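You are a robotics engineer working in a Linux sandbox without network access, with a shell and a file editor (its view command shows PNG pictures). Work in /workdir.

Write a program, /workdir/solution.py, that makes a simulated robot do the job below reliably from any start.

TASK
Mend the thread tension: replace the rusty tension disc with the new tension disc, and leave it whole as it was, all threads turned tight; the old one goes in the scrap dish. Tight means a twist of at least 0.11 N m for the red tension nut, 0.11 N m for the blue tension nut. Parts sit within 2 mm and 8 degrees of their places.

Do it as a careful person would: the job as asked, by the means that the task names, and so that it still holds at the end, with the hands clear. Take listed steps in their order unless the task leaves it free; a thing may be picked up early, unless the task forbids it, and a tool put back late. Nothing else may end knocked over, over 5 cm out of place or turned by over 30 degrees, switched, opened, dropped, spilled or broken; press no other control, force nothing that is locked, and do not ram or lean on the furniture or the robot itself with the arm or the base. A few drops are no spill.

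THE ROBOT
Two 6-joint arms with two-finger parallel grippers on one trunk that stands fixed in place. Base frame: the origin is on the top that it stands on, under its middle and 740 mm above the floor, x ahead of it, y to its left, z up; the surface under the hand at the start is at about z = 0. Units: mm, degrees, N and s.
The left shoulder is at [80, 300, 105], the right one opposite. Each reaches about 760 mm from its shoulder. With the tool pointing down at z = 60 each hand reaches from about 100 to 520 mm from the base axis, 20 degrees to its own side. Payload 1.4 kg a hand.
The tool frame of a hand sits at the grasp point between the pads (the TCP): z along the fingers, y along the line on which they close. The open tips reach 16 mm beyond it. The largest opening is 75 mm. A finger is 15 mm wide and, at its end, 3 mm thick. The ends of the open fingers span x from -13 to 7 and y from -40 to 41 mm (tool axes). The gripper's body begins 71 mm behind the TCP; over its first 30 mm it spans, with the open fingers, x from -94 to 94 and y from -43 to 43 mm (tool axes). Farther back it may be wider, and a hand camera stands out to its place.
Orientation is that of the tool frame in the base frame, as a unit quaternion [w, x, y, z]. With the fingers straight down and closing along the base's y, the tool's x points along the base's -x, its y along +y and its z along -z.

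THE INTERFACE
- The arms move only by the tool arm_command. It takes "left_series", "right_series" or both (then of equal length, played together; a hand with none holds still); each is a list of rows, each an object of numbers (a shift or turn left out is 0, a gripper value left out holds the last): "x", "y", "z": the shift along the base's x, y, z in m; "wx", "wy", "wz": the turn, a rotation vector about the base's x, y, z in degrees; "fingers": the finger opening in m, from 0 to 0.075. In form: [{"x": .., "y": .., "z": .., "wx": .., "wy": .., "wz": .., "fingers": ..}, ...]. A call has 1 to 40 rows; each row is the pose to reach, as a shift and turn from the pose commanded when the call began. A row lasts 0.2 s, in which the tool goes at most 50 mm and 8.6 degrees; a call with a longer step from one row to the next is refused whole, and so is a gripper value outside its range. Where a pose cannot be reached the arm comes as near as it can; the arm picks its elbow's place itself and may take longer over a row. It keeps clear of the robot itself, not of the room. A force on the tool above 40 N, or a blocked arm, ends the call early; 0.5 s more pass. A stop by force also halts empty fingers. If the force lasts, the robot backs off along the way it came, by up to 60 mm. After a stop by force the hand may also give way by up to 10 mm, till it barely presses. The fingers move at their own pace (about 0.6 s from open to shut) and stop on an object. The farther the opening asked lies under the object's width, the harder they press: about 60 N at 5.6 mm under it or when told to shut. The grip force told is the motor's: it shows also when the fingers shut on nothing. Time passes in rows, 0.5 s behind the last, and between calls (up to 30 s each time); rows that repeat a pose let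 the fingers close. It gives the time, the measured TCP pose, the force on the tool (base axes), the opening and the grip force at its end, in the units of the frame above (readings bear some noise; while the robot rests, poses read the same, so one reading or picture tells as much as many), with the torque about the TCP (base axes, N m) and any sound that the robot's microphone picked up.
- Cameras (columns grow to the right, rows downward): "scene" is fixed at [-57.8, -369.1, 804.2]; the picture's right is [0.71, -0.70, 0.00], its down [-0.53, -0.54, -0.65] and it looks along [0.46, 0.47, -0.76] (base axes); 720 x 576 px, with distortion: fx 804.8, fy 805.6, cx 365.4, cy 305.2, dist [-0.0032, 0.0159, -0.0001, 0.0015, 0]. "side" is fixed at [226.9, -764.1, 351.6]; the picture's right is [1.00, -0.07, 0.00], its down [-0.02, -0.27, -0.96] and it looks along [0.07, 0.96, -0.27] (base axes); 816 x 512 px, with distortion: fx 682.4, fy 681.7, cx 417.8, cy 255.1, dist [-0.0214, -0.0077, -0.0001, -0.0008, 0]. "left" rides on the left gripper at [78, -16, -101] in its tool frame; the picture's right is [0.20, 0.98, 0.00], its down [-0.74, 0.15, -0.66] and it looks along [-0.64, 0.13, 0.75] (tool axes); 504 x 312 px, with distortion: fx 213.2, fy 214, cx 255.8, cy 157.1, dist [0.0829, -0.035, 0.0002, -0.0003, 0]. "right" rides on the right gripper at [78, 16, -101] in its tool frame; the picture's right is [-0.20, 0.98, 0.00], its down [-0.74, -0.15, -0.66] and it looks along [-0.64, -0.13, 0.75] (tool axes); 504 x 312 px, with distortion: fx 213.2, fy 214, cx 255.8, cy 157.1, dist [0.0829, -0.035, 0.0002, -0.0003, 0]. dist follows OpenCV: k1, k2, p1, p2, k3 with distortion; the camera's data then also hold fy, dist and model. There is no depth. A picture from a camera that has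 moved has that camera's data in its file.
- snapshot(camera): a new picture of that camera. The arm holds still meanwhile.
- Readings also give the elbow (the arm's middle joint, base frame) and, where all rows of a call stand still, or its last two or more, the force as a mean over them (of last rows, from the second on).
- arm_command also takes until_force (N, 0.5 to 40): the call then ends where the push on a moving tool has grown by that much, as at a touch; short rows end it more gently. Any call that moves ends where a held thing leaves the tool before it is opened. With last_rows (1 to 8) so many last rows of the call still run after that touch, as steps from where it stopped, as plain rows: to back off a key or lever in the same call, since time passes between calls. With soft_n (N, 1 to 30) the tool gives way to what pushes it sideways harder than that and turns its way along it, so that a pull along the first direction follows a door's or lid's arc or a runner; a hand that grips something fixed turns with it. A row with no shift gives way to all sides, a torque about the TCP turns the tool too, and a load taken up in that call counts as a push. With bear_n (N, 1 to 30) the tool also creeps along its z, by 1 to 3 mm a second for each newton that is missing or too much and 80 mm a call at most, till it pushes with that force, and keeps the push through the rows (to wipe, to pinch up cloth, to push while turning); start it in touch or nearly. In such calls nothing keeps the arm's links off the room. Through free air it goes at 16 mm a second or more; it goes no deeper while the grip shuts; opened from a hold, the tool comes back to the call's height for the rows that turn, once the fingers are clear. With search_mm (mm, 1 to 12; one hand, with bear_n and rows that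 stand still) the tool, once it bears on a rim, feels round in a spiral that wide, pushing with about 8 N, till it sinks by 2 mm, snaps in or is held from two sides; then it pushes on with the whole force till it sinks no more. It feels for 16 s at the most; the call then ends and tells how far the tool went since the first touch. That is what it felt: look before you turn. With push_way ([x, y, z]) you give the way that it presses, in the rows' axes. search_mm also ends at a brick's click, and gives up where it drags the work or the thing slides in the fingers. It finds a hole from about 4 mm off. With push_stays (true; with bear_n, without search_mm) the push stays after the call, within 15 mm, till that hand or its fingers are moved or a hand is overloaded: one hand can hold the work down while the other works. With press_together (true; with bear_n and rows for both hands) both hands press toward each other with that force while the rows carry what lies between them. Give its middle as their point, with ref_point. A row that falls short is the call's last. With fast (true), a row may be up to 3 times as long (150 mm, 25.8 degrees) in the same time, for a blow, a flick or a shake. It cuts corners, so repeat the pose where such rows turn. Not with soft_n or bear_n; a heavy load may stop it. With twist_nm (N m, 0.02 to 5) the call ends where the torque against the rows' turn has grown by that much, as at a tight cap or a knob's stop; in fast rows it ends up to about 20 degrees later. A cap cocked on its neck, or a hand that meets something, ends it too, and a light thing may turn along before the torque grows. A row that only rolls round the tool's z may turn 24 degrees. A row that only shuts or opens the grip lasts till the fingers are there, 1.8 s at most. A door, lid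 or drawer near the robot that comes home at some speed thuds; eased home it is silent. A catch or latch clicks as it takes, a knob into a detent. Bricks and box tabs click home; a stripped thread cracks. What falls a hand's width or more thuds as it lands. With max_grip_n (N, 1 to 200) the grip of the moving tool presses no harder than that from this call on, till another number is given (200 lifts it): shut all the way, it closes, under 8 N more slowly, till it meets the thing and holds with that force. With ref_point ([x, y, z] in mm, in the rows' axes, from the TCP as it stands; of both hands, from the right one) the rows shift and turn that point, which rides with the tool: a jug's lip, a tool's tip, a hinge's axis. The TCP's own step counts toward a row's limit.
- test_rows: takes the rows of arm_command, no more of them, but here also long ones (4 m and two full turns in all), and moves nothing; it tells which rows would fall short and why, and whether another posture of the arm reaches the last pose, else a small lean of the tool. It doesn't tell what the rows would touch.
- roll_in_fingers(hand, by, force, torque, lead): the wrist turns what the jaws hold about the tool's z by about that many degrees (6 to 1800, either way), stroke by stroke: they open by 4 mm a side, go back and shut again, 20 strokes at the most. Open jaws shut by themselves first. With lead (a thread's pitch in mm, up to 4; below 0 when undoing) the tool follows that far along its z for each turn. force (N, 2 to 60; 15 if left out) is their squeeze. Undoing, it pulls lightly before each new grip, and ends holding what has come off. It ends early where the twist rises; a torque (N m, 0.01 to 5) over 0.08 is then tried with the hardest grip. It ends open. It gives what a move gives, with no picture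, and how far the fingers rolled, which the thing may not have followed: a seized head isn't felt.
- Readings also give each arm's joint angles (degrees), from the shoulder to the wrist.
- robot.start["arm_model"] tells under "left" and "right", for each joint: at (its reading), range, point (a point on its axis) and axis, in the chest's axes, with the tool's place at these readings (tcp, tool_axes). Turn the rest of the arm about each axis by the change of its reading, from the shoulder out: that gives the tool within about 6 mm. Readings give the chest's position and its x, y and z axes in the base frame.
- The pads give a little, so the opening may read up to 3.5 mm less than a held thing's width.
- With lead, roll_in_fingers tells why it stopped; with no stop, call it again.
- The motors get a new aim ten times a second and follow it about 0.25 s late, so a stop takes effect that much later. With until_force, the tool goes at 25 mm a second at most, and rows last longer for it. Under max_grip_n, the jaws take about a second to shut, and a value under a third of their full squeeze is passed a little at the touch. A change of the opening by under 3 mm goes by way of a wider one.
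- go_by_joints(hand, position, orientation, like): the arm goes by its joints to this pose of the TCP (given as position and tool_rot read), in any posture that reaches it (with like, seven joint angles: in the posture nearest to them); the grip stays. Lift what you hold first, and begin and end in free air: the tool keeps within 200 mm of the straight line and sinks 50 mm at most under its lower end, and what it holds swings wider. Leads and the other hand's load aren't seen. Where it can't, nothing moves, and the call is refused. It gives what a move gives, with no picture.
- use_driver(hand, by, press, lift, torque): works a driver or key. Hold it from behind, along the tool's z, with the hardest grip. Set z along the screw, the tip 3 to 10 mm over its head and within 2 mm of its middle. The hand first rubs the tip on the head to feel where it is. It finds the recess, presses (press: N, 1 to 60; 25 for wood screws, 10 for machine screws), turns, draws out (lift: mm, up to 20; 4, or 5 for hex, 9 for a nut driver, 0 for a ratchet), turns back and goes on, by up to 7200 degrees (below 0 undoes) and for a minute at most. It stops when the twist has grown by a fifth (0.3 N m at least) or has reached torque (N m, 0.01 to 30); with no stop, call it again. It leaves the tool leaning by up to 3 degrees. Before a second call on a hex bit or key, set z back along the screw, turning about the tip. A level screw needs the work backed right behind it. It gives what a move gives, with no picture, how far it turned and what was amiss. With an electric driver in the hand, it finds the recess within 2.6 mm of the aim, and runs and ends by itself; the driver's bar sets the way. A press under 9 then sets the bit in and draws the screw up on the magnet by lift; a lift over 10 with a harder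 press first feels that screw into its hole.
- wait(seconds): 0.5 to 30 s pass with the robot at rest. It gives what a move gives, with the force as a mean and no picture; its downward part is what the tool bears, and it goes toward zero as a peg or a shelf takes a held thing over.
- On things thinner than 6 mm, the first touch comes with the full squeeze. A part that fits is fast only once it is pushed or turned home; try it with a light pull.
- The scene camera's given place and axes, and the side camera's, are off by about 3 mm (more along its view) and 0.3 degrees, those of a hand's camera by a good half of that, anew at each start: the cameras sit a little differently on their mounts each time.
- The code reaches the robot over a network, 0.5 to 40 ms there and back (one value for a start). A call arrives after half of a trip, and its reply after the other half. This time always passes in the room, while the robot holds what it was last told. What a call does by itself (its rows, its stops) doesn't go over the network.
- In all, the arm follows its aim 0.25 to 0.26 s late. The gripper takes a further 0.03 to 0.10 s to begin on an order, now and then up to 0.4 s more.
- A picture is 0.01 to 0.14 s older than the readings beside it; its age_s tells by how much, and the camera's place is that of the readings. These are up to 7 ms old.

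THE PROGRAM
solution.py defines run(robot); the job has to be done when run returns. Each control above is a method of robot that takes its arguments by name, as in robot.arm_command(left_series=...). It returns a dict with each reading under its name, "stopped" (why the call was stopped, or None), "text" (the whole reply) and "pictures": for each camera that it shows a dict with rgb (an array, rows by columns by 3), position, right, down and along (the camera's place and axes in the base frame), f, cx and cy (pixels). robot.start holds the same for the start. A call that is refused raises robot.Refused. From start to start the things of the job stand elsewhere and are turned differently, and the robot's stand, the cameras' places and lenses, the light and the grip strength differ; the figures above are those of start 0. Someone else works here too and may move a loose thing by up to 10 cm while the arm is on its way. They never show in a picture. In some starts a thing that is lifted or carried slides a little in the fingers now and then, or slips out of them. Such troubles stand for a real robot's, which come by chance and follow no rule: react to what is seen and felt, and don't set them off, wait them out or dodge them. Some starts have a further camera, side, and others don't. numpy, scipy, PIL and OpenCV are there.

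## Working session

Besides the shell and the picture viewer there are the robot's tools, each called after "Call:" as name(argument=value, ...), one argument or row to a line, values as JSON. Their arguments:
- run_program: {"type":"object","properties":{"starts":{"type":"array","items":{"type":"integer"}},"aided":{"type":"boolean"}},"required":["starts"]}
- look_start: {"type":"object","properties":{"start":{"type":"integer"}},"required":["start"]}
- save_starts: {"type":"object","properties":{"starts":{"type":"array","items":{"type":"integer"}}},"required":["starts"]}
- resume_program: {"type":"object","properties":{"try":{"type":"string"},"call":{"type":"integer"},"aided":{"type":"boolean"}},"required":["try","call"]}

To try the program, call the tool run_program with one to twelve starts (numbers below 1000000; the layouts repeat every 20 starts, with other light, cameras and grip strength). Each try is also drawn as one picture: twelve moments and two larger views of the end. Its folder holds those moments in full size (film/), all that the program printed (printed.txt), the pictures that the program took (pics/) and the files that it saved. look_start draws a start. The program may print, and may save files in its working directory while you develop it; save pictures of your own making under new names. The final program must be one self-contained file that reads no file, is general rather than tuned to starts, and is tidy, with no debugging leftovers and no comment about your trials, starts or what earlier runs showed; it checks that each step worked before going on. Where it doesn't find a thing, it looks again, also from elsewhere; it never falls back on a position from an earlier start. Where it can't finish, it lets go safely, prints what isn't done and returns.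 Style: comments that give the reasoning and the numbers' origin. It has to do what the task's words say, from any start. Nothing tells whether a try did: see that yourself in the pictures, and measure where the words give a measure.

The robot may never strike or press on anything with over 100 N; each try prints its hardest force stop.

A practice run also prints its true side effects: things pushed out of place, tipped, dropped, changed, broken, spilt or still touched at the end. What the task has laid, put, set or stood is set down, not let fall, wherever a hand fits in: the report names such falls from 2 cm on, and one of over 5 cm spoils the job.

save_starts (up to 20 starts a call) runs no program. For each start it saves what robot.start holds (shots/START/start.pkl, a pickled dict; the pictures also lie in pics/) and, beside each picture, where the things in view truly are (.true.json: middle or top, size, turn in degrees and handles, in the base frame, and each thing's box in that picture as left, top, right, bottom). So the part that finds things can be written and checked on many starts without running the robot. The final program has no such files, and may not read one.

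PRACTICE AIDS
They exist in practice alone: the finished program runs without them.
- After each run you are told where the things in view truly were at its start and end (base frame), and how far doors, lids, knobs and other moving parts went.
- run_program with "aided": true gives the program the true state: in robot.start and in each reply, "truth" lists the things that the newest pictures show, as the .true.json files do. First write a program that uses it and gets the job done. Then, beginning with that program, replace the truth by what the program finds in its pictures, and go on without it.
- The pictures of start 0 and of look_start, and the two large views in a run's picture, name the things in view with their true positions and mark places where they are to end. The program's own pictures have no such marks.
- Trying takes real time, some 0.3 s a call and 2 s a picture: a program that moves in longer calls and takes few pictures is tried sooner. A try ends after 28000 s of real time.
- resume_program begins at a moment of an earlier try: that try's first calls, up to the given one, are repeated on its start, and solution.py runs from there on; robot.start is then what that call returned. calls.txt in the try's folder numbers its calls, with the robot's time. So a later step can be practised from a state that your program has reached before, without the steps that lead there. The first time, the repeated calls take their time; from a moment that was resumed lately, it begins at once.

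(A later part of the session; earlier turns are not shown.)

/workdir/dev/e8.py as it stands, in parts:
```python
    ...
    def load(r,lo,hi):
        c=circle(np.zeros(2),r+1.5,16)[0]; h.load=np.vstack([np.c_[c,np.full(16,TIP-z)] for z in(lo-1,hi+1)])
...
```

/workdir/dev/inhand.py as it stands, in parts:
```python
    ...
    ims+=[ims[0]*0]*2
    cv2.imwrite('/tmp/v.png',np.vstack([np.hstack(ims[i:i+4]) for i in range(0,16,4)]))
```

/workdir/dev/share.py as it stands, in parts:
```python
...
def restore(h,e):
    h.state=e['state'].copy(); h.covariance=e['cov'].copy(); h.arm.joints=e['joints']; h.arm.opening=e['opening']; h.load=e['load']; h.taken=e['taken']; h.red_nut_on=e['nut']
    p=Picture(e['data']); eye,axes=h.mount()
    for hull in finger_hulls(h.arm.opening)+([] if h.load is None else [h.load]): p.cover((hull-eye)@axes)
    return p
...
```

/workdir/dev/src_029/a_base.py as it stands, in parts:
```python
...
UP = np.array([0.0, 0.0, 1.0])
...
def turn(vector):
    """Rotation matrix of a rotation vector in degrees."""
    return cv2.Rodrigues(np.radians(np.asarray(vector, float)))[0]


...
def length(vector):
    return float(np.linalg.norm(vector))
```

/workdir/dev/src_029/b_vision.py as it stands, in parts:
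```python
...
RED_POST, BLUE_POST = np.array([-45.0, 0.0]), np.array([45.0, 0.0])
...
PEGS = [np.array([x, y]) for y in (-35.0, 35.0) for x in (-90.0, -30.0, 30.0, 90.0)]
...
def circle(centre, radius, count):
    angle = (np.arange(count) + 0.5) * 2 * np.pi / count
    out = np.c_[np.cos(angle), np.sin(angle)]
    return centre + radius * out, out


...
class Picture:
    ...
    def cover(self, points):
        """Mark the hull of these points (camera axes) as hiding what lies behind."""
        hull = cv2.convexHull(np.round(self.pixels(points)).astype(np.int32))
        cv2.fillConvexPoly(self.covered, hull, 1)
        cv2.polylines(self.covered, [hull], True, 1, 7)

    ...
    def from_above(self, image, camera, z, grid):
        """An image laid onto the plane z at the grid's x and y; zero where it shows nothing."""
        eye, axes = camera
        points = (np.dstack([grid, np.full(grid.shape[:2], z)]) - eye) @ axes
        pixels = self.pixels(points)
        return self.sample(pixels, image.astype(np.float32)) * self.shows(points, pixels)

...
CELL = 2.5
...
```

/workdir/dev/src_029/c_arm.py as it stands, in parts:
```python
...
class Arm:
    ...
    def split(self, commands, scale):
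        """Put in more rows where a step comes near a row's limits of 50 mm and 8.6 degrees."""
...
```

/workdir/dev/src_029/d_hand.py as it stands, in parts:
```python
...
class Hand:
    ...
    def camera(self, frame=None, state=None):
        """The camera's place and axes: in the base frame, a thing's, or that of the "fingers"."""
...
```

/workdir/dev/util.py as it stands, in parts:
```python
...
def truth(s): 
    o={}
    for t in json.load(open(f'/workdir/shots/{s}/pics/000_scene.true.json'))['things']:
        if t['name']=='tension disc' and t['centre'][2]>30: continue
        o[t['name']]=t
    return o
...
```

Call:
run_program(
  starts=[20,22,24,25,26,28,29],
  aided=true,
)

```text
start 20: the program ran to its end; ended at 494 s after 286 calls; force stops 0; side effects: rusty disc was dropped, not set down; picture: runs/030_start20/film.png
truly, at the start (base frame, mm): tension block middle [340.0, 38.0, 52.0], turned -90.0 degrees; felt pad middle [341.0, 83.0, 54.0], turned -90.0 degrees; tension disc middle [287.0, 213.0, 22.0], turned -90.0 degrees; tension disc middle [341.0, 83.0, 61.0], turned -90.0 degrees; felt pad middle [341.0, 83.0, 65.0], turned -90.0 degrees; spring cup middle [341.0, 83.0, 70.0], turned -90.0 degrees; cone spring middle [341.0, 83.0, 79.0], turned -90.0 degrees; stop washer middle [341.0, 83.0, 90.0], turned -90.0 degrees; felt pad middle [340.0, -7.0, 54.0], turned -90.0 degrees; tension disc middle [340.0, -7.0, 58.0], turned -90.0 degrees; tension disc middle [340.0, -7.0, 61.0], turned -90.0 degrees; felt pad middle [340.0, -7.0, 65.0], turned -90.0 degrees; spring cup middle [340.0, -7.0, 71.0], turned -90.0 degrees; cone spring middle [340.0, -7.0, 79.0], turned -90.0 degrees; stop washer middle [340.0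, -7.0, 90.0], turned -90.0 degrees; red tension nut middle [341.0, 83.0, 100.0], turned -90.0 degrees
truly, at the end (base frame, mm): tension block middle [340.0, 38.0, 52.0], turned -90.0 degrees; felt pad middle [341.0, 83.0, 54.0], turned -91.0 degrees; tension disc middle [307.0, 289.0, 8.0], turned -90.0 degrees; tension disc middle [413.0, 202.0, 2.0], turned -82.0 degrees; felt pad middle [290.0, 320.0, 17.0], turned -55.0 degrees; spring cup middle [443.0, 251.0, 4.0], turned -75.0 degrees; cone spring middle [553.0, 174.0, 8.0], turned -144.0 degrees; stop washer middle [373.0, 231.0, 8.0], turned -76.0 degrees; felt pad middle [340.0, -7.0, 54.0], turned -90.0 degrees; tension disc middle [340.0, -7.0, 58.0], turned -90.0 degrees; tension disc middle [340.0, -7.0, 61.0], turned -90.0 degrees; felt pad middle [340.0, -7.0, 65.0], turned -90.0 degrees; spring cup middle [340.0, -7.0, 71.0], turned -90.0 degrees; cone spring middle [340.0, -7.0, 79.0], turned -90.0 degrees; stop washer middle [340.0, -7.0, 90.0], turned -90.0 degrees; red tension nut middle [339.0, 344.0, 14.0], turned -89.0 degrees
[96 180s] !!  red nut [6.0, 21.0] 0
[123 223s] !!  washer [6.0, 10.0] 0
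[158 278s] !!  spring [-6.0, 23.0] 101
[177 315s] !!  cup [0.0, 7.0] 0
[204 359s] !!  felt pad [3.0, 31.0] 46
[233 407s] !!  upper disc [0.0, 4.0] 0
[259 452s] !!  rusty disc not in view
[276 486s] !!  new disc [6.0, 10.0] 180
Done.
[286 494s] real 590 in calls 559

start 22: the program ran to its end; ended at 487 s after 281 calls; force stops 0; side effects: rusty disc was dropped, not set down; picture: runs/030_start22/film.png
truly, at the start (base frame, mm): tension block middle [297.0, 101.0, 52.0], turned -87.0 degrees; felt pad middle [294.0, 146.0, 54.0], turned -87.0 degrees; tension disc middle [296.0, 282.0, 22.0], turned -87.0 degrees; tension disc middle [294.0, 146.0, 61.0], turned -87.0 degrees; felt pad middle [294.0, 146.0, 65.0], turned -87.0 degrees; spring cup middle [294.0, 146.0, 70.0], turned -87.0 degrees; cone spring middle [294.0, 146.0, 79.0], turned -87.0 degrees; stop washer middle [294.0, 146.0, 90.0], turned -87.0 degrees; felt pad middle [300.0, 57.0, 54.0], turned -87.0 degrees; tension disc middle [300.0, 57.0, 58.0], turned -87.0 degrees; tension disc middle [300.0, 57.0, 61.0], turned -87.0 degrees; felt pad middle [300.0, 57.0, 65.0], turned -87.0 degrees; spring cup middle [300.0, 57.0, 71.0], turned -87.0 degrees; cone spring middle [300.0, 57.0, 79.0], turned -87.0 degrees; stop washer middle [300.0, 57.0, 90.0], turned -87.0 degrees; red tension nut middle [294.0, 146.0, 100.0], turned -87.0 degrees
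truly, at the end (base frame, mm): tension block middle [297.0, 101.0, 52.0], turned -87.0 degrees; felt pad middle [294.0, 146.0, 54.0], turned -88.0 degrees; tension disc middle [425.0, 423.0, 2.0], turned -86.0 degrees; tension disc middle [318.0, 297.0, 11.0], turned -72.0 degrees; felt pad middle [386.0, 361.0, 11.0], turned -49.0 degrees; spring cup middle [361.0, 262.0, 12.0], turned -69.0 degrees; cone spring middle [473.0, 339.0, 8.0], turned 79.0 degrees; stop washer middle [328.0, 286.0, 8.0], turned -75.0 degrees; felt pad middle [300.0, 57.0, 54.0], turned -87.0 degrees; tension disc middle [300.0, 57.0, 58.0], turned -87.0 degrees; tension disc middle [300.0, 57.0, 61.0], turned -87.0 degrees; felt pad middle [300.0, 57.0, 65.0], turned -87.0 degrees; spring cup middle [300.0, 57.0, 71.0], turned -87.0 degrees; cone spring middle [300.0, 57.0, 79.0], turned -87.0 degrees; stop washer middle [300.0, 57.0, 90.0], turned -87.0 degrees; red tension nut middle [300.0, 429.0, 14.0], turned 117.0 degrees
[76 154s] !!  red nut [6.0, 21.0] 0
[107 202s] !!  washer [6.0, 10.0] 0
[138 251s] !!  spring [-3.0, 20.0] 101
[167 298s] !!  cup [5.0, 20.0] 12
[196 344s] !!  felt pad [5.0, 17.0] 167
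[227 393s] !!  upper disc [4.0, 17.0] 14
[253 440s] !!  rusty disc not in view
[271 478s] !!  new disc [0.0, 4.0] 180
Done.
[281 487s] real 568 in calls 541

start 24: the program ran to its end; ended at 500 s after 283 calls; force stops 0; side effects: rusty disc was dropped, not set down; picture: runs/030_start24/film.png
truly, at the start (base frame, mm): tension block middle [142.0, 84.0, 52.0], turned -86.0 degrees; tension disc middle [175.0, 266.0, 22.0], turned -85.0 degrees; tension disc middle [139.0, 129.0, 61.0], turned -86.0 degrees; felt pad middle [139.0, 129.0, 65.0], turned -86.0 degrees; spring cup middle [139.0, 129.0, 70.0], turned -86.0 degrees; cone spring middle [139.0, 129.0, 79.0], turned -86.0 degrees; stop washer middle [139.0, 129.0, 90.0], turned -86.0 degrees; tension disc middle [145.0, 39.0, 58.0], turned -86.0 degrees; tension disc middle [145.0, 39.0, 61.0], turned -86.0 degrees; felt pad middle [145.0, 39.0, 65.0], turned -86.0 degrees; spring cup middle [145.0, 39.0, 71.0], turned -86.0 degrees; cone spring middle [145.0, 39.0, 79.0], turned -86.0 degrees; stop washer middle [145.0, 39.0, 90.0], turned -86.0 degrees; red tension nut middle [139.0, 129.0, 100.0], turned -86.0 degrees; blue tension nut middle [145.0, 39.0, 99.0], turned -86.0 degrees; rusty tension disc middle [139.0, 129.0, 58.0], turned -86.0 degrees
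truly, at the end (base frame, mm): tension block middle [142.0, 84.0, 52.0], turned -86.0 degrees; felt pad middle [138.0, 129.0, 54.0], turned -88.0 degrees; tension disc middle [281.0, 341.0, 9.0], turned -86.0 degrees; tension disc middle [365.0, 315.0, 2.0], turned -40.0 degrees; felt pad middle [327.0, 335.0, 2.0], turned -70.0 degrees; spring cup middle [320.0, 224.0, 4.0], turned -6.0 degrees; cone spring middle [227.0, 253.0, 15.0], turned 80.0 degrees; stop washer middle [263.0, 297.0, 10.0], turned -4.0 degrees; tension disc middle [145.0, 39.0, 58.0], turned -86.0 degrees; tension disc middle [145.0, 39.0, 61.0], turned -86.0 degrees; felt pad middle [145.0, 39.0, 65.0], turned -86.0 degrees; spring cup middle [145.0, 39.0, 71.0], turned -86.0 degrees; cone spring middle [145.0, 39.0, 79.0], turned -86.0 degrees; stop washer middle [145.0, 39.0, 90.0], turned -86.0 degrees; red tension nut middle [263.0, 256.0, 19.0], turned -74.0 degrees; blue tension nut middle [145.0, 39.0, 99.0], turned -86.0 degrees
[82 167s] !!  red nut [0.0, 36.0] 90
[112 213s] !!  washer [6.0, 15.0] 168
[141 259s] !!  spring [6.0, 24.0] 180
[168 305s] !!  cup [0.0, 7.0] 0
[195 352s] !!  felt pad [0.0, 4.0] 0
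[222 398s] !!  upper disc [0.0, 4.0] 0
[248 447s] !!  rusty disc [0.0, 4.0] 180
[273 492s] !!  new disc [0.0, 18.0] 152
Done.
[283 500s] real 565 in calls 540

start 25: the program ran to its end; ended at 473 s after 277 calls; force stops 0; side effects: rusty disc was dropped, not set down; picture: runs/030_start25/film.png
truly, at the start (base frame, mm): tension block middle [240.0, 91.0, 52.0], turned -78.0 degrees; tension disc middle [225.0, 246.0, 22.0], turned -86.0 degrees; tension disc middle [230.0, 135.0, 61.0], turned -78.0 degrees; felt pad middle [230.0, 135.0, 65.0], turned -78.0 degrees; spring cup middle [230.0, 135.0, 70.0], turned -78.0 degrees; cone spring middle [230.0, 135.0, 79.0], turned -78.0 degrees; stop washer middle [230.0, 135.0, 90.0], turned -78.0 degrees; tension disc middle [250.0, 47.0, 58.0], turned -78.0 degrees; tension disc middle [250.0, 47.0, 61.0], turned -78.0 degrees; felt pad middle [250.0, 47.0, 65.0], turned -78.0 degrees; spring cup middle [250.0, 47.0, 71.0], turned -78.0 degrees; cone spring middle [250.0, 47.0, 79.0], turned -78.0 degrees; stop washer middle [250.0, 47.0, 90.0], turned -78.0 degrees; red tension nut middle [230.0, 135.0, 100.0], turned -78.0 degrees; blue tension nut middle [250.0, 47.0, 99.0], turned -78.0 degrees; rusty tension disc middle [230.0, 135.0, 58.0], turned -78.0 degrees
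truly, at the end (base frame, mm): tension block middle [240.0, 91.0, 52.0], turned -78.0 degrees; felt pad middle [230.0, 135.0, 54.0], turned -78.0 degrees; tension disc middle [351.0, 317.0, 2.0], turned -98.0 degrees; tension disc middle [255.0, 321.0, 8.0], turned -27.0 degrees; felt pad middle [385.0, 366.0, 2.0], turned -68.0 degrees; spring cup middle [367.0, 259.0, 4.0], turned -70.0 degrees; cone spring middle [484.0, 357.0, 9.0], turned -48.0 degrees; stop washer middle [303.0, 233.0, 8.0], turned -81.0 degrees; tension disc middle [250.0, 47.0, 58.0], turned -78.0 degrees; tension disc middle [250.0, 47.0, 61.0], turned -78.0 degrees; felt pad middle [250.0, 47.0, 65.0], turned -78.0 degrees; spring cup middle [250.0, 47.0, 71.0], turned -78.0 degrees; cone spring middle [250.0, 47.0, 79.0], turned -78.0 degrees; stop washer middle [250.0, 47.0, 90.0], turned -78.0 degrees; red tension nut middle [310.0, 334.0, 14.0], turned -75.0 degrees; blue tension nut middle [250.0, 47.0, 99.0], turned -78.0 degrees
[78 155s] !!  red nut [6.0, 21.0] 0
[105 196s] !!  washer [6.0, 10.0] 0
[132 239s] !!  spring [0.0, 18.0] 180
[159 286s] !!  cup [0.0, 7.0] 0
[186 332s] !!  felt pad [0.0, 4.0] 0
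[215 378s] !!  upper disc [6.0, 10.0] 0
[241 423s] !!  rusty disc [0.0, 4.0] 180
[267 466s] !!  new disc [0.0, 4.0] 180
Done.
[277 473s] real 558 in calls 533

start 26: the program ran to its end; ended at 489 s after 284 calls; force stops 0; side effects: rusty disc was dropped, not set down; picture: runs/030_start26/film.png
truly, at the start (base frame, mm): tension block middle [300.0, 97.0, 52.0], turned -85.0 degrees; felt pad middle [295.0, 142.0, 54.0], turned -85.0 degrees; tension disc middle [228.0, 266.0, 22.0], turned -85.0 degrees; tension disc middle [295.0, 142.0, 61.0], turned -85.0 degrees; felt pad middle [295.0, 142.0, 65.0], turned -85.0 degrees; spring cup middle [295.0, 142.0, 70.0], turned -85.0 degrees; cone spring middle [295.0, 142.0, 79.0], turned -85.0 degrees; stop washer middle [295.0, 142.0, 90.0], turned -85.0 degrees; felt pad middle [304.0, 53.0, 54.0], turned -85.0 degrees; tension disc middle [304.0, 53.0, 58.0], turned -85.0 degrees; tension disc middle [304.0, 53.0, 61.0], turned -85.0 degrees; felt pad middle [304.0, 53.0, 65.0], turned -85.0 degrees; spring cup middle [304.0, 53.0, 71.0], turned -85.0 degrees; cone spring middle [304.0, 53.0, 79.0], turned -85.0 degrees; stop washer middle [304.0, 53.0, 90.0], turned -85.0 degrees; red tension nut middle [295.0, 142.0, 100.0], turned -85.0 degrees
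truly, at the end (base frame, mm): tension block middle [300.0, 97.0, 52.0], turned -85.0 degrees; felt pad middle [295.0, 142.0, 54.0], turned -85.0 degrees; tension disc middle [381.0, 309.0, 5.0], turned -118.0 degrees; tension disc middle [392.0, 305.0, 2.0], turned -144.0 degrees; felt pad middle [298.0, 342.0, 19.0], turned -50.0 degrees; spring cup middle [371.0, 367.0, 4.0], turned 46.0 degrees; cone spring middle [494.0, 333.0, 8.0], turned -150.0 degrees; stop washer middle [320.0, 328.0, 11.0], turned -69.0 degrees; felt pad middle [304.0, 53.0, 54.0], turned -84.0 degrees; tension disc middle [304.0, 53.0, 58.0], turned -85.0 degrees; tension disc middle [304.0, 53.0, 61.0], turned -85.0 degrees; felt pad middle [304.0, 53.0, 65.0], turned -85.0 degrees; spring cup middle [304.0, 53.0, 71.0], turned -85.0 degrees; cone spring middle [304.0, 53.0, 79.0], turned -85.0 degrees; stop washer middle [304.0, 53.0, 90.0], turned -85.0 degrees; red tension nut middle [408.0, 372.0, 8.0], turned -96.0 degrees
[82 163s] !!  red nut [0.0, 15.0] 0
[109 205s] !!  washer [5.0, 18.0] 20
[136 247s] !!  spring [-8.0, 24.0] 101
[165 295s] !!  cup [0.0, 7.0] 0
[198 348s] !!  felt pad [3.0, 34.0] 54
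[225 392s] !!  upper disc [0.0, 4.0] 0
[251 435s] !!  rusty disc not in view
[274 481s] !!  new disc [4.0, 7.0] 0
Done.
[284 489s] real 550 in calls 524

start 28: the program ran to its end; ended at 495 s after 279 calls; force stops 0; side effects: rusty disc was dropped, not set down; picture: runs/030_start28/film.png
truly, at the start (base frame, mm): tension block middle [180.0, 104.0, 52.0], turned -96.0 degrees; felt pad middle [185.0, 149.0, 54.0], turned -96.0 degrees; tension disc middle [241.0, 288.0, 22.0], turned -92.0 degrees; tension disc middle [185.0, 149.0, 61.0], turned -96.0 degrees; felt pad middle [185.0, 149.0, 65.0], turned -96.0 degrees; spring cup middle [185.0, 149.0, 70.0], turned -96.0 degrees; cone spring middle [185.0, 149.0, 79.0], turned -96.0 degrees; stop washer middle [185.0, 149.0, 90.0], turned -96.0 degrees; felt pad middle [176.0, 59.0, 54.0], turned -96.0 degrees; tension disc middle [176.0, 59.0, 58.0], turned -96.0 degrees; tension disc middle [176.0, 59.0, 61.0], turned -96.0 degrees; felt pad middle [176.0, 59.0, 65.0], turned -96.0 degrees; spring cup middle [176.0, 59.0, 71.0], turned -96.0 degrees; cone spring middle [176.0, 59.0, 79.0], turned -96.0 degrees; stop washer middle [176.0, 59.0, 90.0], turned -96.0 degrees; red tension nut middle [185.0, 149.0, 100.0], turned -96.0 degrees
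truly, at the end (base frame, mm): tension block middle [180.0, 104.0, 52.0], turned -96.0 degrees; felt pad middle [184.0, 148.0, 54.0], turned -96.0 degrees; tension disc middle [329.0, 327.0, 12.0], turned -86.0 degrees; tension disc middle [276.0, 297.0, 8.0], turned -80.0 degrees; felt pad middle [401.0, 343.0, 2.0], turned -77.0 degrees; spring cup middle [281.0, 220.0, 4.0], turned -81.0 degrees; cone spring middle [333.0, 399.0, 14.0], turned -19.0 degrees; stop washer middle [314.0, 325.0, 8.0], turned -75.0 degrees; felt pad middle [176.0, 59.0, 54.0], turned -96.0 degrees; tension disc middle [176.0, 59.0, 58.0], turned -96.0 degrees; tension disc middle [176.0, 59.0, 61.0], turned -96.0 degrees; felt pad middle [176.0, 59.0, 65.0], turned -96.0 degrees; spring cup middle [176.0, 59.0, 71.0], turned -96.0 degrees; cone spring middle [176.0, 59.0, 79.0], turned -96.0 degrees; stop washer middle [176.0, 59.0, 90.0], turned -96.0 degrees; red tension nut middle [438.0, 55.0, 12.0], turned -49.0 degrees
[78 158s] !!  red nut [-6.0, 30.0] 90
[110 208s] !!  washer [6.0, 10.0] 0
[139 256s] !!  spring [3.0, 26.0] 101
[168 302s] !!  cup [0.0, 7.0] 0
[195 348s] !!  felt pad [0.0, 4.0] 0
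[222 394s] !!  upper disc [6.0, 10.0] 0
[250 445s] !!  rusty disc not in view
[269 487s] !!  new disc [10.0, 14.0] 180
Done.
[279 495s] real 556 in calls 528

start 29: the program ran to its end; ended at 503 s after 283 calls; force stops 0; side effects: rusty disc was dropped, not set down; picture: runs/030_start29/film.png
truly, at the start (base frame, mm): tension block middle [231.0, 79.0, 52.0], turned -71.0 degrees; felt pad middle [216.0, 122.0, 54.0], turned -71.0 degrees; tension disc middle [283.0, 267.0, 22.0], turned -96.0 degrees; tension disc middle [216.0, 122.0, 61.0], turned -71.0 degrees; felt pad middle [216.0, 122.0, 65.0], turned -71.0 degrees; spring cup middle [216.0, 122.0, 70.0], turned -71.0 degrees; cone spring middle [216.0, 122.0, 79.0], turned -71.0 degrees; stop washer middle [216.0, 122.0, 90.0], turned -71.0 degrees; felt pad middle [246.0, 37.0, 54.0], turned -71.0 degrees; tension disc middle [246.0, 37.0, 58.0], turned -71.0 degrees; tension disc middle [246.0, 37.0, 61.0], turned -71.0 degrees; felt pad middle [246.0, 37.0, 65.0], turned -71.0 degrees; spring cup middle [246.0, 37.0, 71.0], turned -71.0 degrees; cone spring middle [246.0, 37.0, 79.0], turned -71.0 degrees; stop washer middle [246.0, 37.0, 90.0], turned -71.0 degrees; red tension nut middle [216.0, 122.0, 100.0], turned -71.0 degrees
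truly, at the end (base frame, mm): tension block middle [231.0, 79.0, 52.0], turned -71.0 degrees; felt pad middle [216.0, 122.0, 54.0], turned -71.0 degrees; tension disc middle [305.0, 362.0, 8.0], turned 78.0 degrees; tension disc middle [363.0, 343.0, 8.0], turned -79.0 degrees; felt pad middle [309.0, 200.0, 2.0], turned -75.0 degrees; spring cup middle [485.0, 370.0, 4.0], turned -85.0 degrees; cone spring middle [457.0, 109.0, 8.0], turned -136.0 degrees; stop washer middle [307.0, 424.0, 8.0], turned -76.0 degrees; felt pad middle [246.0, 37.0, 54.0], turned -71.0 degrees; tension disc middle [246.0, 37.0, 58.0], turned -71.0 degrees; tension disc middle [246.0, 37.0, 61.0], turned -71.0 degrees; felt pad middle [246.0, 37.0, 65.0], turned -71.0 degrees; spring cup middle [246.0, 37.0, 71.0], turned -71.0 degrees; cone spring middle [246.0, 37.0, 79.0], turned -71.0 degrees; stop washer middle [246.0, 37.0, 90.0], turned -71.0 degrees; red tension nut middle [308.0, 285.0, 14.0], turned -67.0 degrees
[76 155s] !!  red nut [6.0, 21.0] 0
[108 205s] !!  washer [6.0, 10.0] 0
[137 251s] !!  spring [-6.0, 23.0] 101
[164 300s] !!  cup [0.0, 7.0] 0
[197 356s] !!  felt pad [0.0, 4.0] 0
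[224 401s] !!  upper disc [6.0, 10.0] 0
[252 452s] !!  rusty disc not in view
[273 495s] !!  new disc [6.0, 10.0] 0
Done.
[283 503s] real 581 in calls 554
```

```bash
cd /workdir && cat > dev/ds2.py <<'EOF'
import sys,glob; sys.path.insert(0,'/workdir/dev'); from share import *
def cases():
    out=[]
    for d in sorted(glob.glob('/workdir/runs/030_start*')):
        L=pickle.load(open(d+'/log.pkl','rb')); n=int(d.split('start')[-1]); h=mk(n); prev=None; cur=None
        T=[e for e in L if 'tag' in e]; groups={}
        for e in T: groups.setdefault(e['tag'][0],[]).append(e)
        from util import truth
        t0=truth(n%20)['tension disc']; lying=[]
        for name,G in groups.items():
            def view(e):
                p=restore(h,e); h.state=e['after'].copy(); p.frames={k:h.camera(k) for k in (None,'tray','block')}; p.ok=e['ok']; p.state=e['after']; return p
            R=[view(e) for e in G if e['tag'][1][0]=='round']; V=[view(e) for e in G if e['tag'][1][0]=='view']
            t=G[-1].get('true')
            if name:
                own=None if t is None else turn(-t0['yaw']*UP)@(np.array(t['centre'])-np.r_[t0['centre'][:2],0])+np.r_[PEGS[3],0]
                out.append(dict(n=n,name=name,before=prev,after=R,views=V,true=t,own=own,lying=list(lying)))
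                if own is not None: lying.append(own)
            prev=R
    return out
EOF
cat > /tmp/m.py <<'EOF'
import sys; sys.path.insert(0,'dev'); from ds2 import *
C=cases(); print(len(C))
def change(a,b):
    A,B=(np.log(cv2.GaussianBlur(p.rgb,(0,0),1)+15) for p in (a,b))
    B=B-np.median(B-A,(0,1))
    k=np.ones((3,3),np.uint8)
    d=np.maximum(B-cv2.dilate(A,k),cv2.erode(A,k)-B).max(-1)
    return np.clip(d,0,None)
rows=[]
for c in [C[i] for i in (2,5,13,20,29)]:
    rows.append(np.hstack([np.vstack([b.data['rgb'][:230,...,::-1],np.dstack([np.clip(change(a,b)[:230]*1000,0,255).astype(np.uint8)]*3)]) for a,b in zip(c['before'],c['after'])]))
cv2.imwrite('/tmp/v.png',cv2.resize(np.vstack(rows[1:4]),None,fx=.8,fy=.8,interpolation=cv2.INTER_AREA))
EOF
python3 /tmp/m.py
```

```text
56
```

View /tmp/v.png

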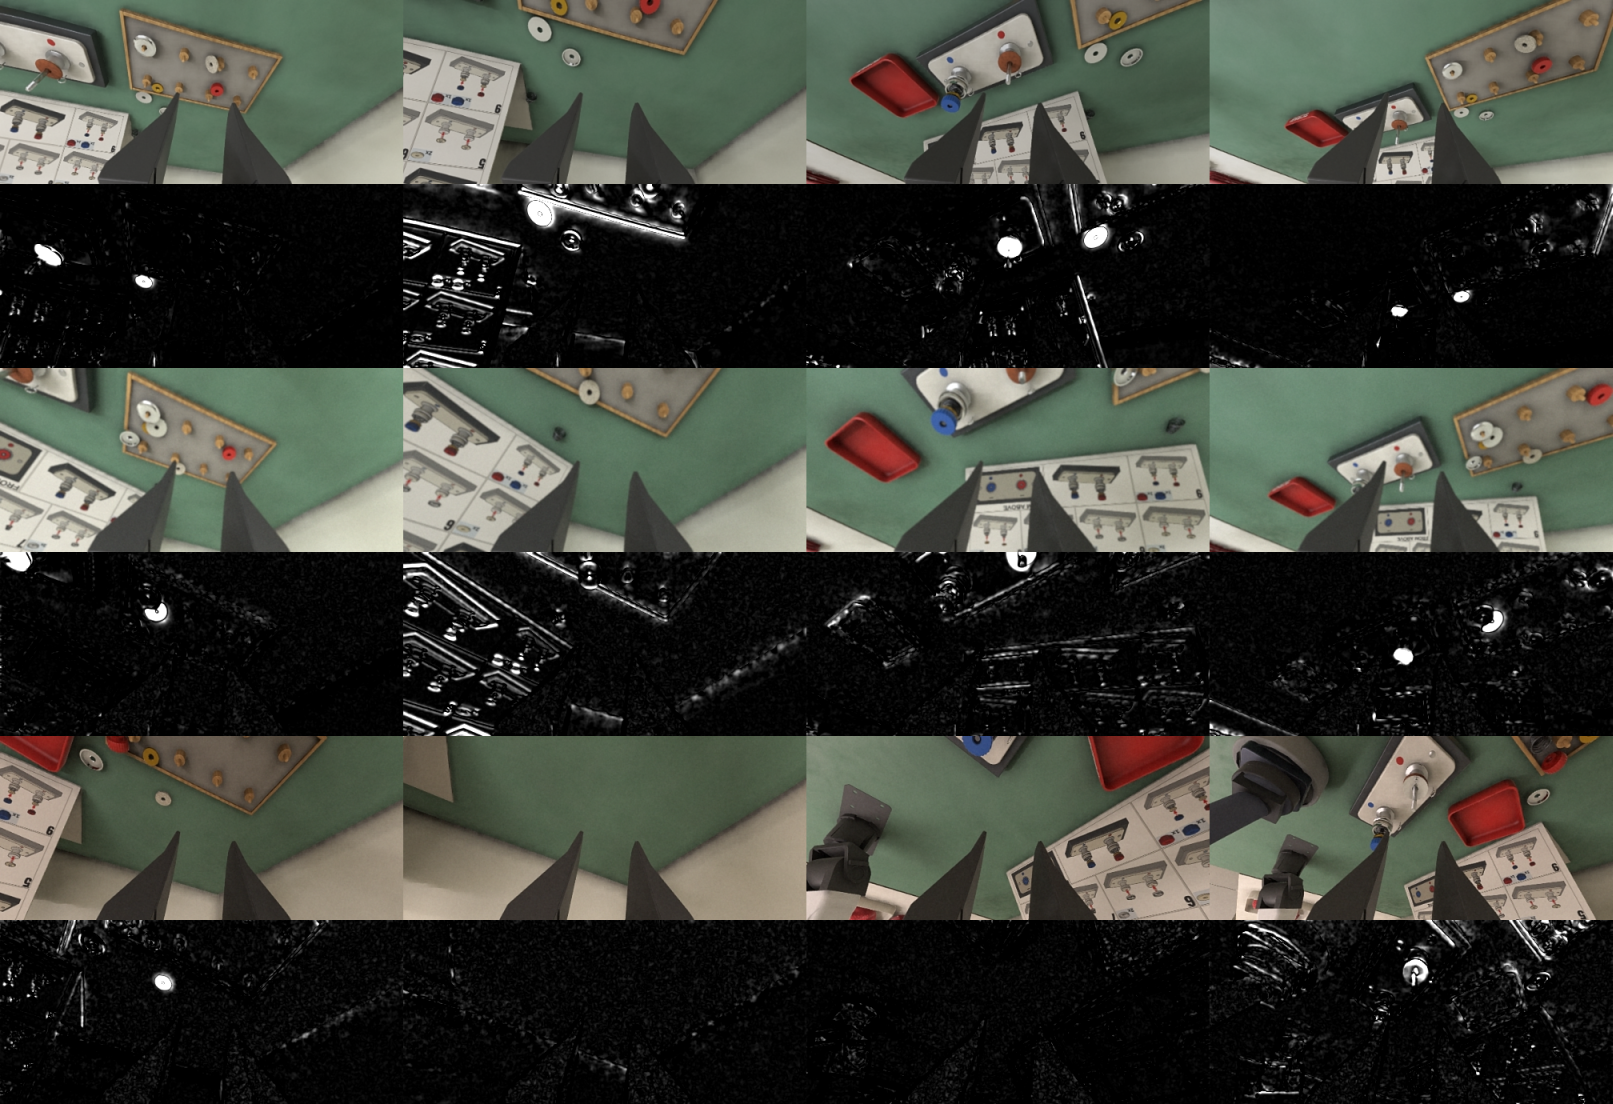

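```bash
cd /workdir && cat > /tmp/m.py <<'EOF'
import sys,time; sys.path.insert(0,'dev'); from ds2 import *
C=cases()
def changes(before,after):
    old,new=(np.log(cv2.GaussianBlur(p.rgb,(0,0),1)+15) for p in (before,after))
    warp=cv2.findTransformECC(new[...,1],old[...,1],np.eye(3,dtype=np.float32),cv2.MOTION_HOMOGRAPHY,(cv2.TERM_CRITERIA_COUNT,30,0),1-before.covered,5)[1]
    old=cv2.warpPerspective(old,warp,old.shape[1::-1],flags=cv2.INTER_LINEAR|cv2.WARP_INVERSE_MAP,borderMode=cv2.BORDER_REPLICATE)
    new-=np.median(new-old,(0,1))
    k=np.ones((3,3),np.uint8)
    d=np.maximum(new-cv2.dilate(old,k),cv2.erode(old,k)-new).max(-1)
    return np.clip((d-.03)/.1,0,1)
span=np.dstack(np.meshgrid(np.arange(-260,480,CELL),np.arange(-200,300,CELL),indexing='ij'))
rows=[]
for i,c in enumerate(C):
    t=time.time(); D=[]
    for a,b in zip(c['before'],c['after']):
        d=changes(a,b)
        eye,ax=b.frames['block']; b.cover((np.vstack([np.c_[circle(RED_POST,19,12)[0],np.full(12,z)] for z in (52,108)])-eye)@ax)
        if c['name']=='new disc':
            eye,ax=b.frames['tray']; b.cover((np.vstack([np.c_[circle(PEGS[3],18,12)[0],np.full(12,z)] for z in (10,25)])-eye)@ax)
        D.append(d)
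    best=[]
    for z in (4,14,24,34):
        num=sum(b.from_above(d,b.frames['tray'],z,span) for b,d in zip(c['after'],D))
        den=sum(b.from_above(np.ones(d.shape),b.frames['tray'],z,span) for b,d in zip(c['after'],D))
        best.append(cv2.GaussianBlur(num,(0,0),3)/(cv2.GaussianBlur(den,(0,0),3)+.5))
    best=np.array(best); k=np.unravel_index(np.argmax(best),best.shape); P=np.r_[span[k[1:]],4+10*k[0]]
    m=best.max(0); m2=m*(np.linalg.norm(span-P[:2],axis=-1)>45)
    e=None if c['own'] is None else (P-c['own']).round()
    flag='' if e is not None and length(e[:2])<12 else '<<<'
    print(i,c['n'],c['name'],'%.2f next %.2f'%(best[k],m2.max()),e if flag else '',P if flag else '',c['own'].round() if flag and e is not None else '',flag)
print(time.time()-t)
EOF
python3 /tmp/m.py | awk '{printf "%s | ", $0; if (/<<</) print ""}'
```

```text
0 20 red nut 0.83 next 0.66 [ -9.   8. -10.] [-50.  25.   4.] [-41.  17.  14.] <<< | 
1 20 washer 0.78 next 0.25     | 2 20 spring 0.73 next 0.45     | 3 20 cup 0.83 next 0.37     | 4 20 felt pad 0.69 next 0.19     | 5 20 upper disc 0.85 next 0.33     | 6 20 rusty disc 0.82 next 0.44 None [-70.   47.5   4. ]  <<< | 
7 20 new disc 0.70 next 0.45     | 8 22 red nut 0.79 next 0.60 [ -6.  11. -10.] [-62.5 -12.5   4. ] [-57. -23.  14.] <<< | 
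9 22 washer 0.66 next 0.10     | 10 22 spring 0.82 next 0.39     | 11 22 cup 0.73 next 0.39     | 12 22 felt pad 0.72 next 0.32     | 13 22 upper disc 0.69 next 0.21 [-6. 12. -7.] [70.  0.  4.] [ 76. -12.  11.] <<< | 
14 22 rusty disc 0.86 next 0.36 None [105.  90.   4.]  <<< | 
15 22 new disc 0.81 next 0.45     | 16 24 red nut 0.74 next 0.40     | 17 24 washer 0.62 next 0.07     | 18 24 spring 0.55 next 0.11 [  0.  12. -11.] [107.5  27.5   4. ] [107.  16.  15.] <<< | 
19 24 cup 0.78 next 0.54     | 20 24 felt pad 0.63 next 0.17     | 21 24 upper disc 0.65 next 0.34     | 22 24 rusty disc 0.76 next 0.27     | 23 24 new disc 0.58 next 0.09     | 24 25 red nut 0.79 next 0.38     | 25 25 washer 0.67 next 0.07     | 26 25 spring 0.81 next 0.61     | 27 25 cup 0.78 next 0.51     | 28 25 felt pad 0.80 next 0.44     | 29 25 upper disc 0.74 next 0.07     | 30 25 rusty disc 0.82 next 0.39     | 31 25 new disc 0.75 next 0.49     | 32 26 red nut 0.80 next 0.45     | 33 26 washer 0.74 next 0.12     | 34 26 spring 0.83 next 0.43     | 35 26 cup 0.81 next 0.43     | 36 26 felt pad 0.59 next 0.16 [ -8.   9. -14.] [15. 55.  4.] [23. 46. 18.] <<< | 
37 26 upper disc 0.84 next 0.53     | 38 26 rusty disc 0.78 next 0.13 None [105.   17.5   4. ]  <<< | 
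39 26 new disc 0.66 next 0.48 [ -8. -11.  -1.] [ 52.5 110.    4. ] [ 60. 121.   5.] <<< | 
40 28 red nut 0.66 next 0.53     | <string>:229: RuntimeWarning: invalid value encountered in cast
Traceback (most recent call last):
  File "/tmp/m.py", line 16, in <module>
    d=changes(a,b)
  File "/tmp/m.py", line 5, in changes
    warp=cv2.findTransformECC(new[...,1],old[...,1],np.eye(3,dtype=np.float32),cv2.MOTION_HOMOGRAPHY,(cv2.TERM_CRITERIA_COUNT,30,0),1-before.covered,5)[1]
         ~~~~~~~~~~~~~~~~~~~~^^^^^^^^^^^^^^^^^^^^^^^^^^^^^^^^^^^^^^^^^^^^^^^^^^^^^^^^^^^^^^^^^^^^^^^^^^^^^^^^^^^^^^^^^^^^^^^^^^^^^^^^^^^^^^^^^^^^^^^^^^
cv2.error: OpenCV(4.12.0) /io/opencv/modules/video/src/ecc.cpp:589: error: (-7:Iterations do not converge) The algorithm stopped before its convergence. The correlation is going to be minimized. Images may be uncorrelated or non-overlapped in function 'findTransformECC'
```

```bash
cd /workdir && cat > /tmp/m.py <<'EOF'
import sys,time; sys.path.insert(0,'dev'); from ds2 import *
C=cases()
span=np.dstack(np.meshgrid(np.arange(-260,480,CELL),np.arange(-200,300,CELL),indexing='ij'))
def find_changes(before,after):
    votes,seen=0,0.02
    for (old,oc),(new,nc) in zip(before,after):
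        maps=[np.dstack([p.from_above(np.log(cv2.GaussianBlur(p.rgb[...,i],(0,0),1)+15),c,10,span) for i in range(3)]) for p,c in((old,oc),(new,nc))]
        both=cv2.erode(np.minimum(*maps)[...,0],None)>0
        if not both.any(): continue
        o,n=maps; n=n-np.median((n-o)[both],0)
        d=np.maximum(n-cv2.dilate(o,None),cv2.erode(o,None)-n).max(-1)
        eye=nc[0]; w=both*(1+((span-eye[:2])**2).sum(-1)/eye[2]**2)**-2
        votes=votes+w*np.clip((d-.03)/.1,0,1); seen=seen+w
    return cv2.GaussianBlur(votes/seen,(0,0),3)
res=[]
for i,c in enumerate(C):
    t=time.time(); D=[]
    for a,b in zip(c['before'],c['after']):
        eye,ax=b.frames['block']; b.cover((np.vstack([np.c_[circle(RED_POST,19,12)[0],np.full(12,z)] for z in (52,108)])-eye)@ax)
        if c['name']=='new disc':
            eye,ax=b.frames['tray']; b.cover((np.vstack([np.c_[circle(PEGS[3],18,12)[0],np.full(12,z)] for z in (10,25)])-eye)@ax)
    m=find_changes(*[[(p,p.frames['tray']) for p in c[k]] for k in('before','after')])
    k=np.unravel_index(np.argmax(m),m.shape); P=np.r_[span[k],10]
    m2=m*(np.linalg.norm(span-P[:2],axis=-1)>45)
    e=None if c['own'] is None else (P-c['own']).round()
    flag='' if e is None or length(e[:2])<9 else '<<<'
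    res.append((m[k],m2.max()))
    if flag or m[k]<.5 or m2.max()>.3: print(i,c['n'],c['name'],'%.2f next %.2f'%(m[k],m2.max()),e ,P,flag)
print(time.time()-t,np.percentile(res,[0,10,50,90,100],axis=0).round(2))
EOF
python3 /tmp/m.py
```

```text
13 22 upper disc 0.79 next 0.09 [-6. 10. -1.] [70.  -2.5 10. ] <<<
18 24 spring 0.56 next 0.06 [ 5.  9. -5.] [112.5  25.   10. ] <<<
20 24 felt pad 0.89 next 0.09 [ -2. -10.   8.] [ 32.5 112.5  10. ] <<<
21 24 upper disc 0.90 next 0.07 [ -3. -11.   8.] [ 55.  147.5  10. ] <<<
27 25 cup 0.93 next 0.06 [ -4. -10.   6.] [82.5 97.5 10. ] <<<
37 26 upper disc 0.94 next 0.62 [-0. -7.  8.] [ 65. 125.  10.] 
39 26 new disc 0.77 next 0.23 [ -5. -19.   5.] [ 55.  102.5  10. ] <<<
41 28 washer 0.86 next 0.74 [-1. -1.  2.] [50. 35. 10.] 
48 29 red nut 0.95 next 0.06 [-9.  5. -4.] [60.  -7.5 10. ] <<<
3.3252177238464355 [[0.56 0.02]
 [0.8  0.04]
 [0.9  0.06]
 [0.95 0.21]
 [0.97 0.74]]<string>:229: RuntimeWarning: invalid value encountered in cast
```

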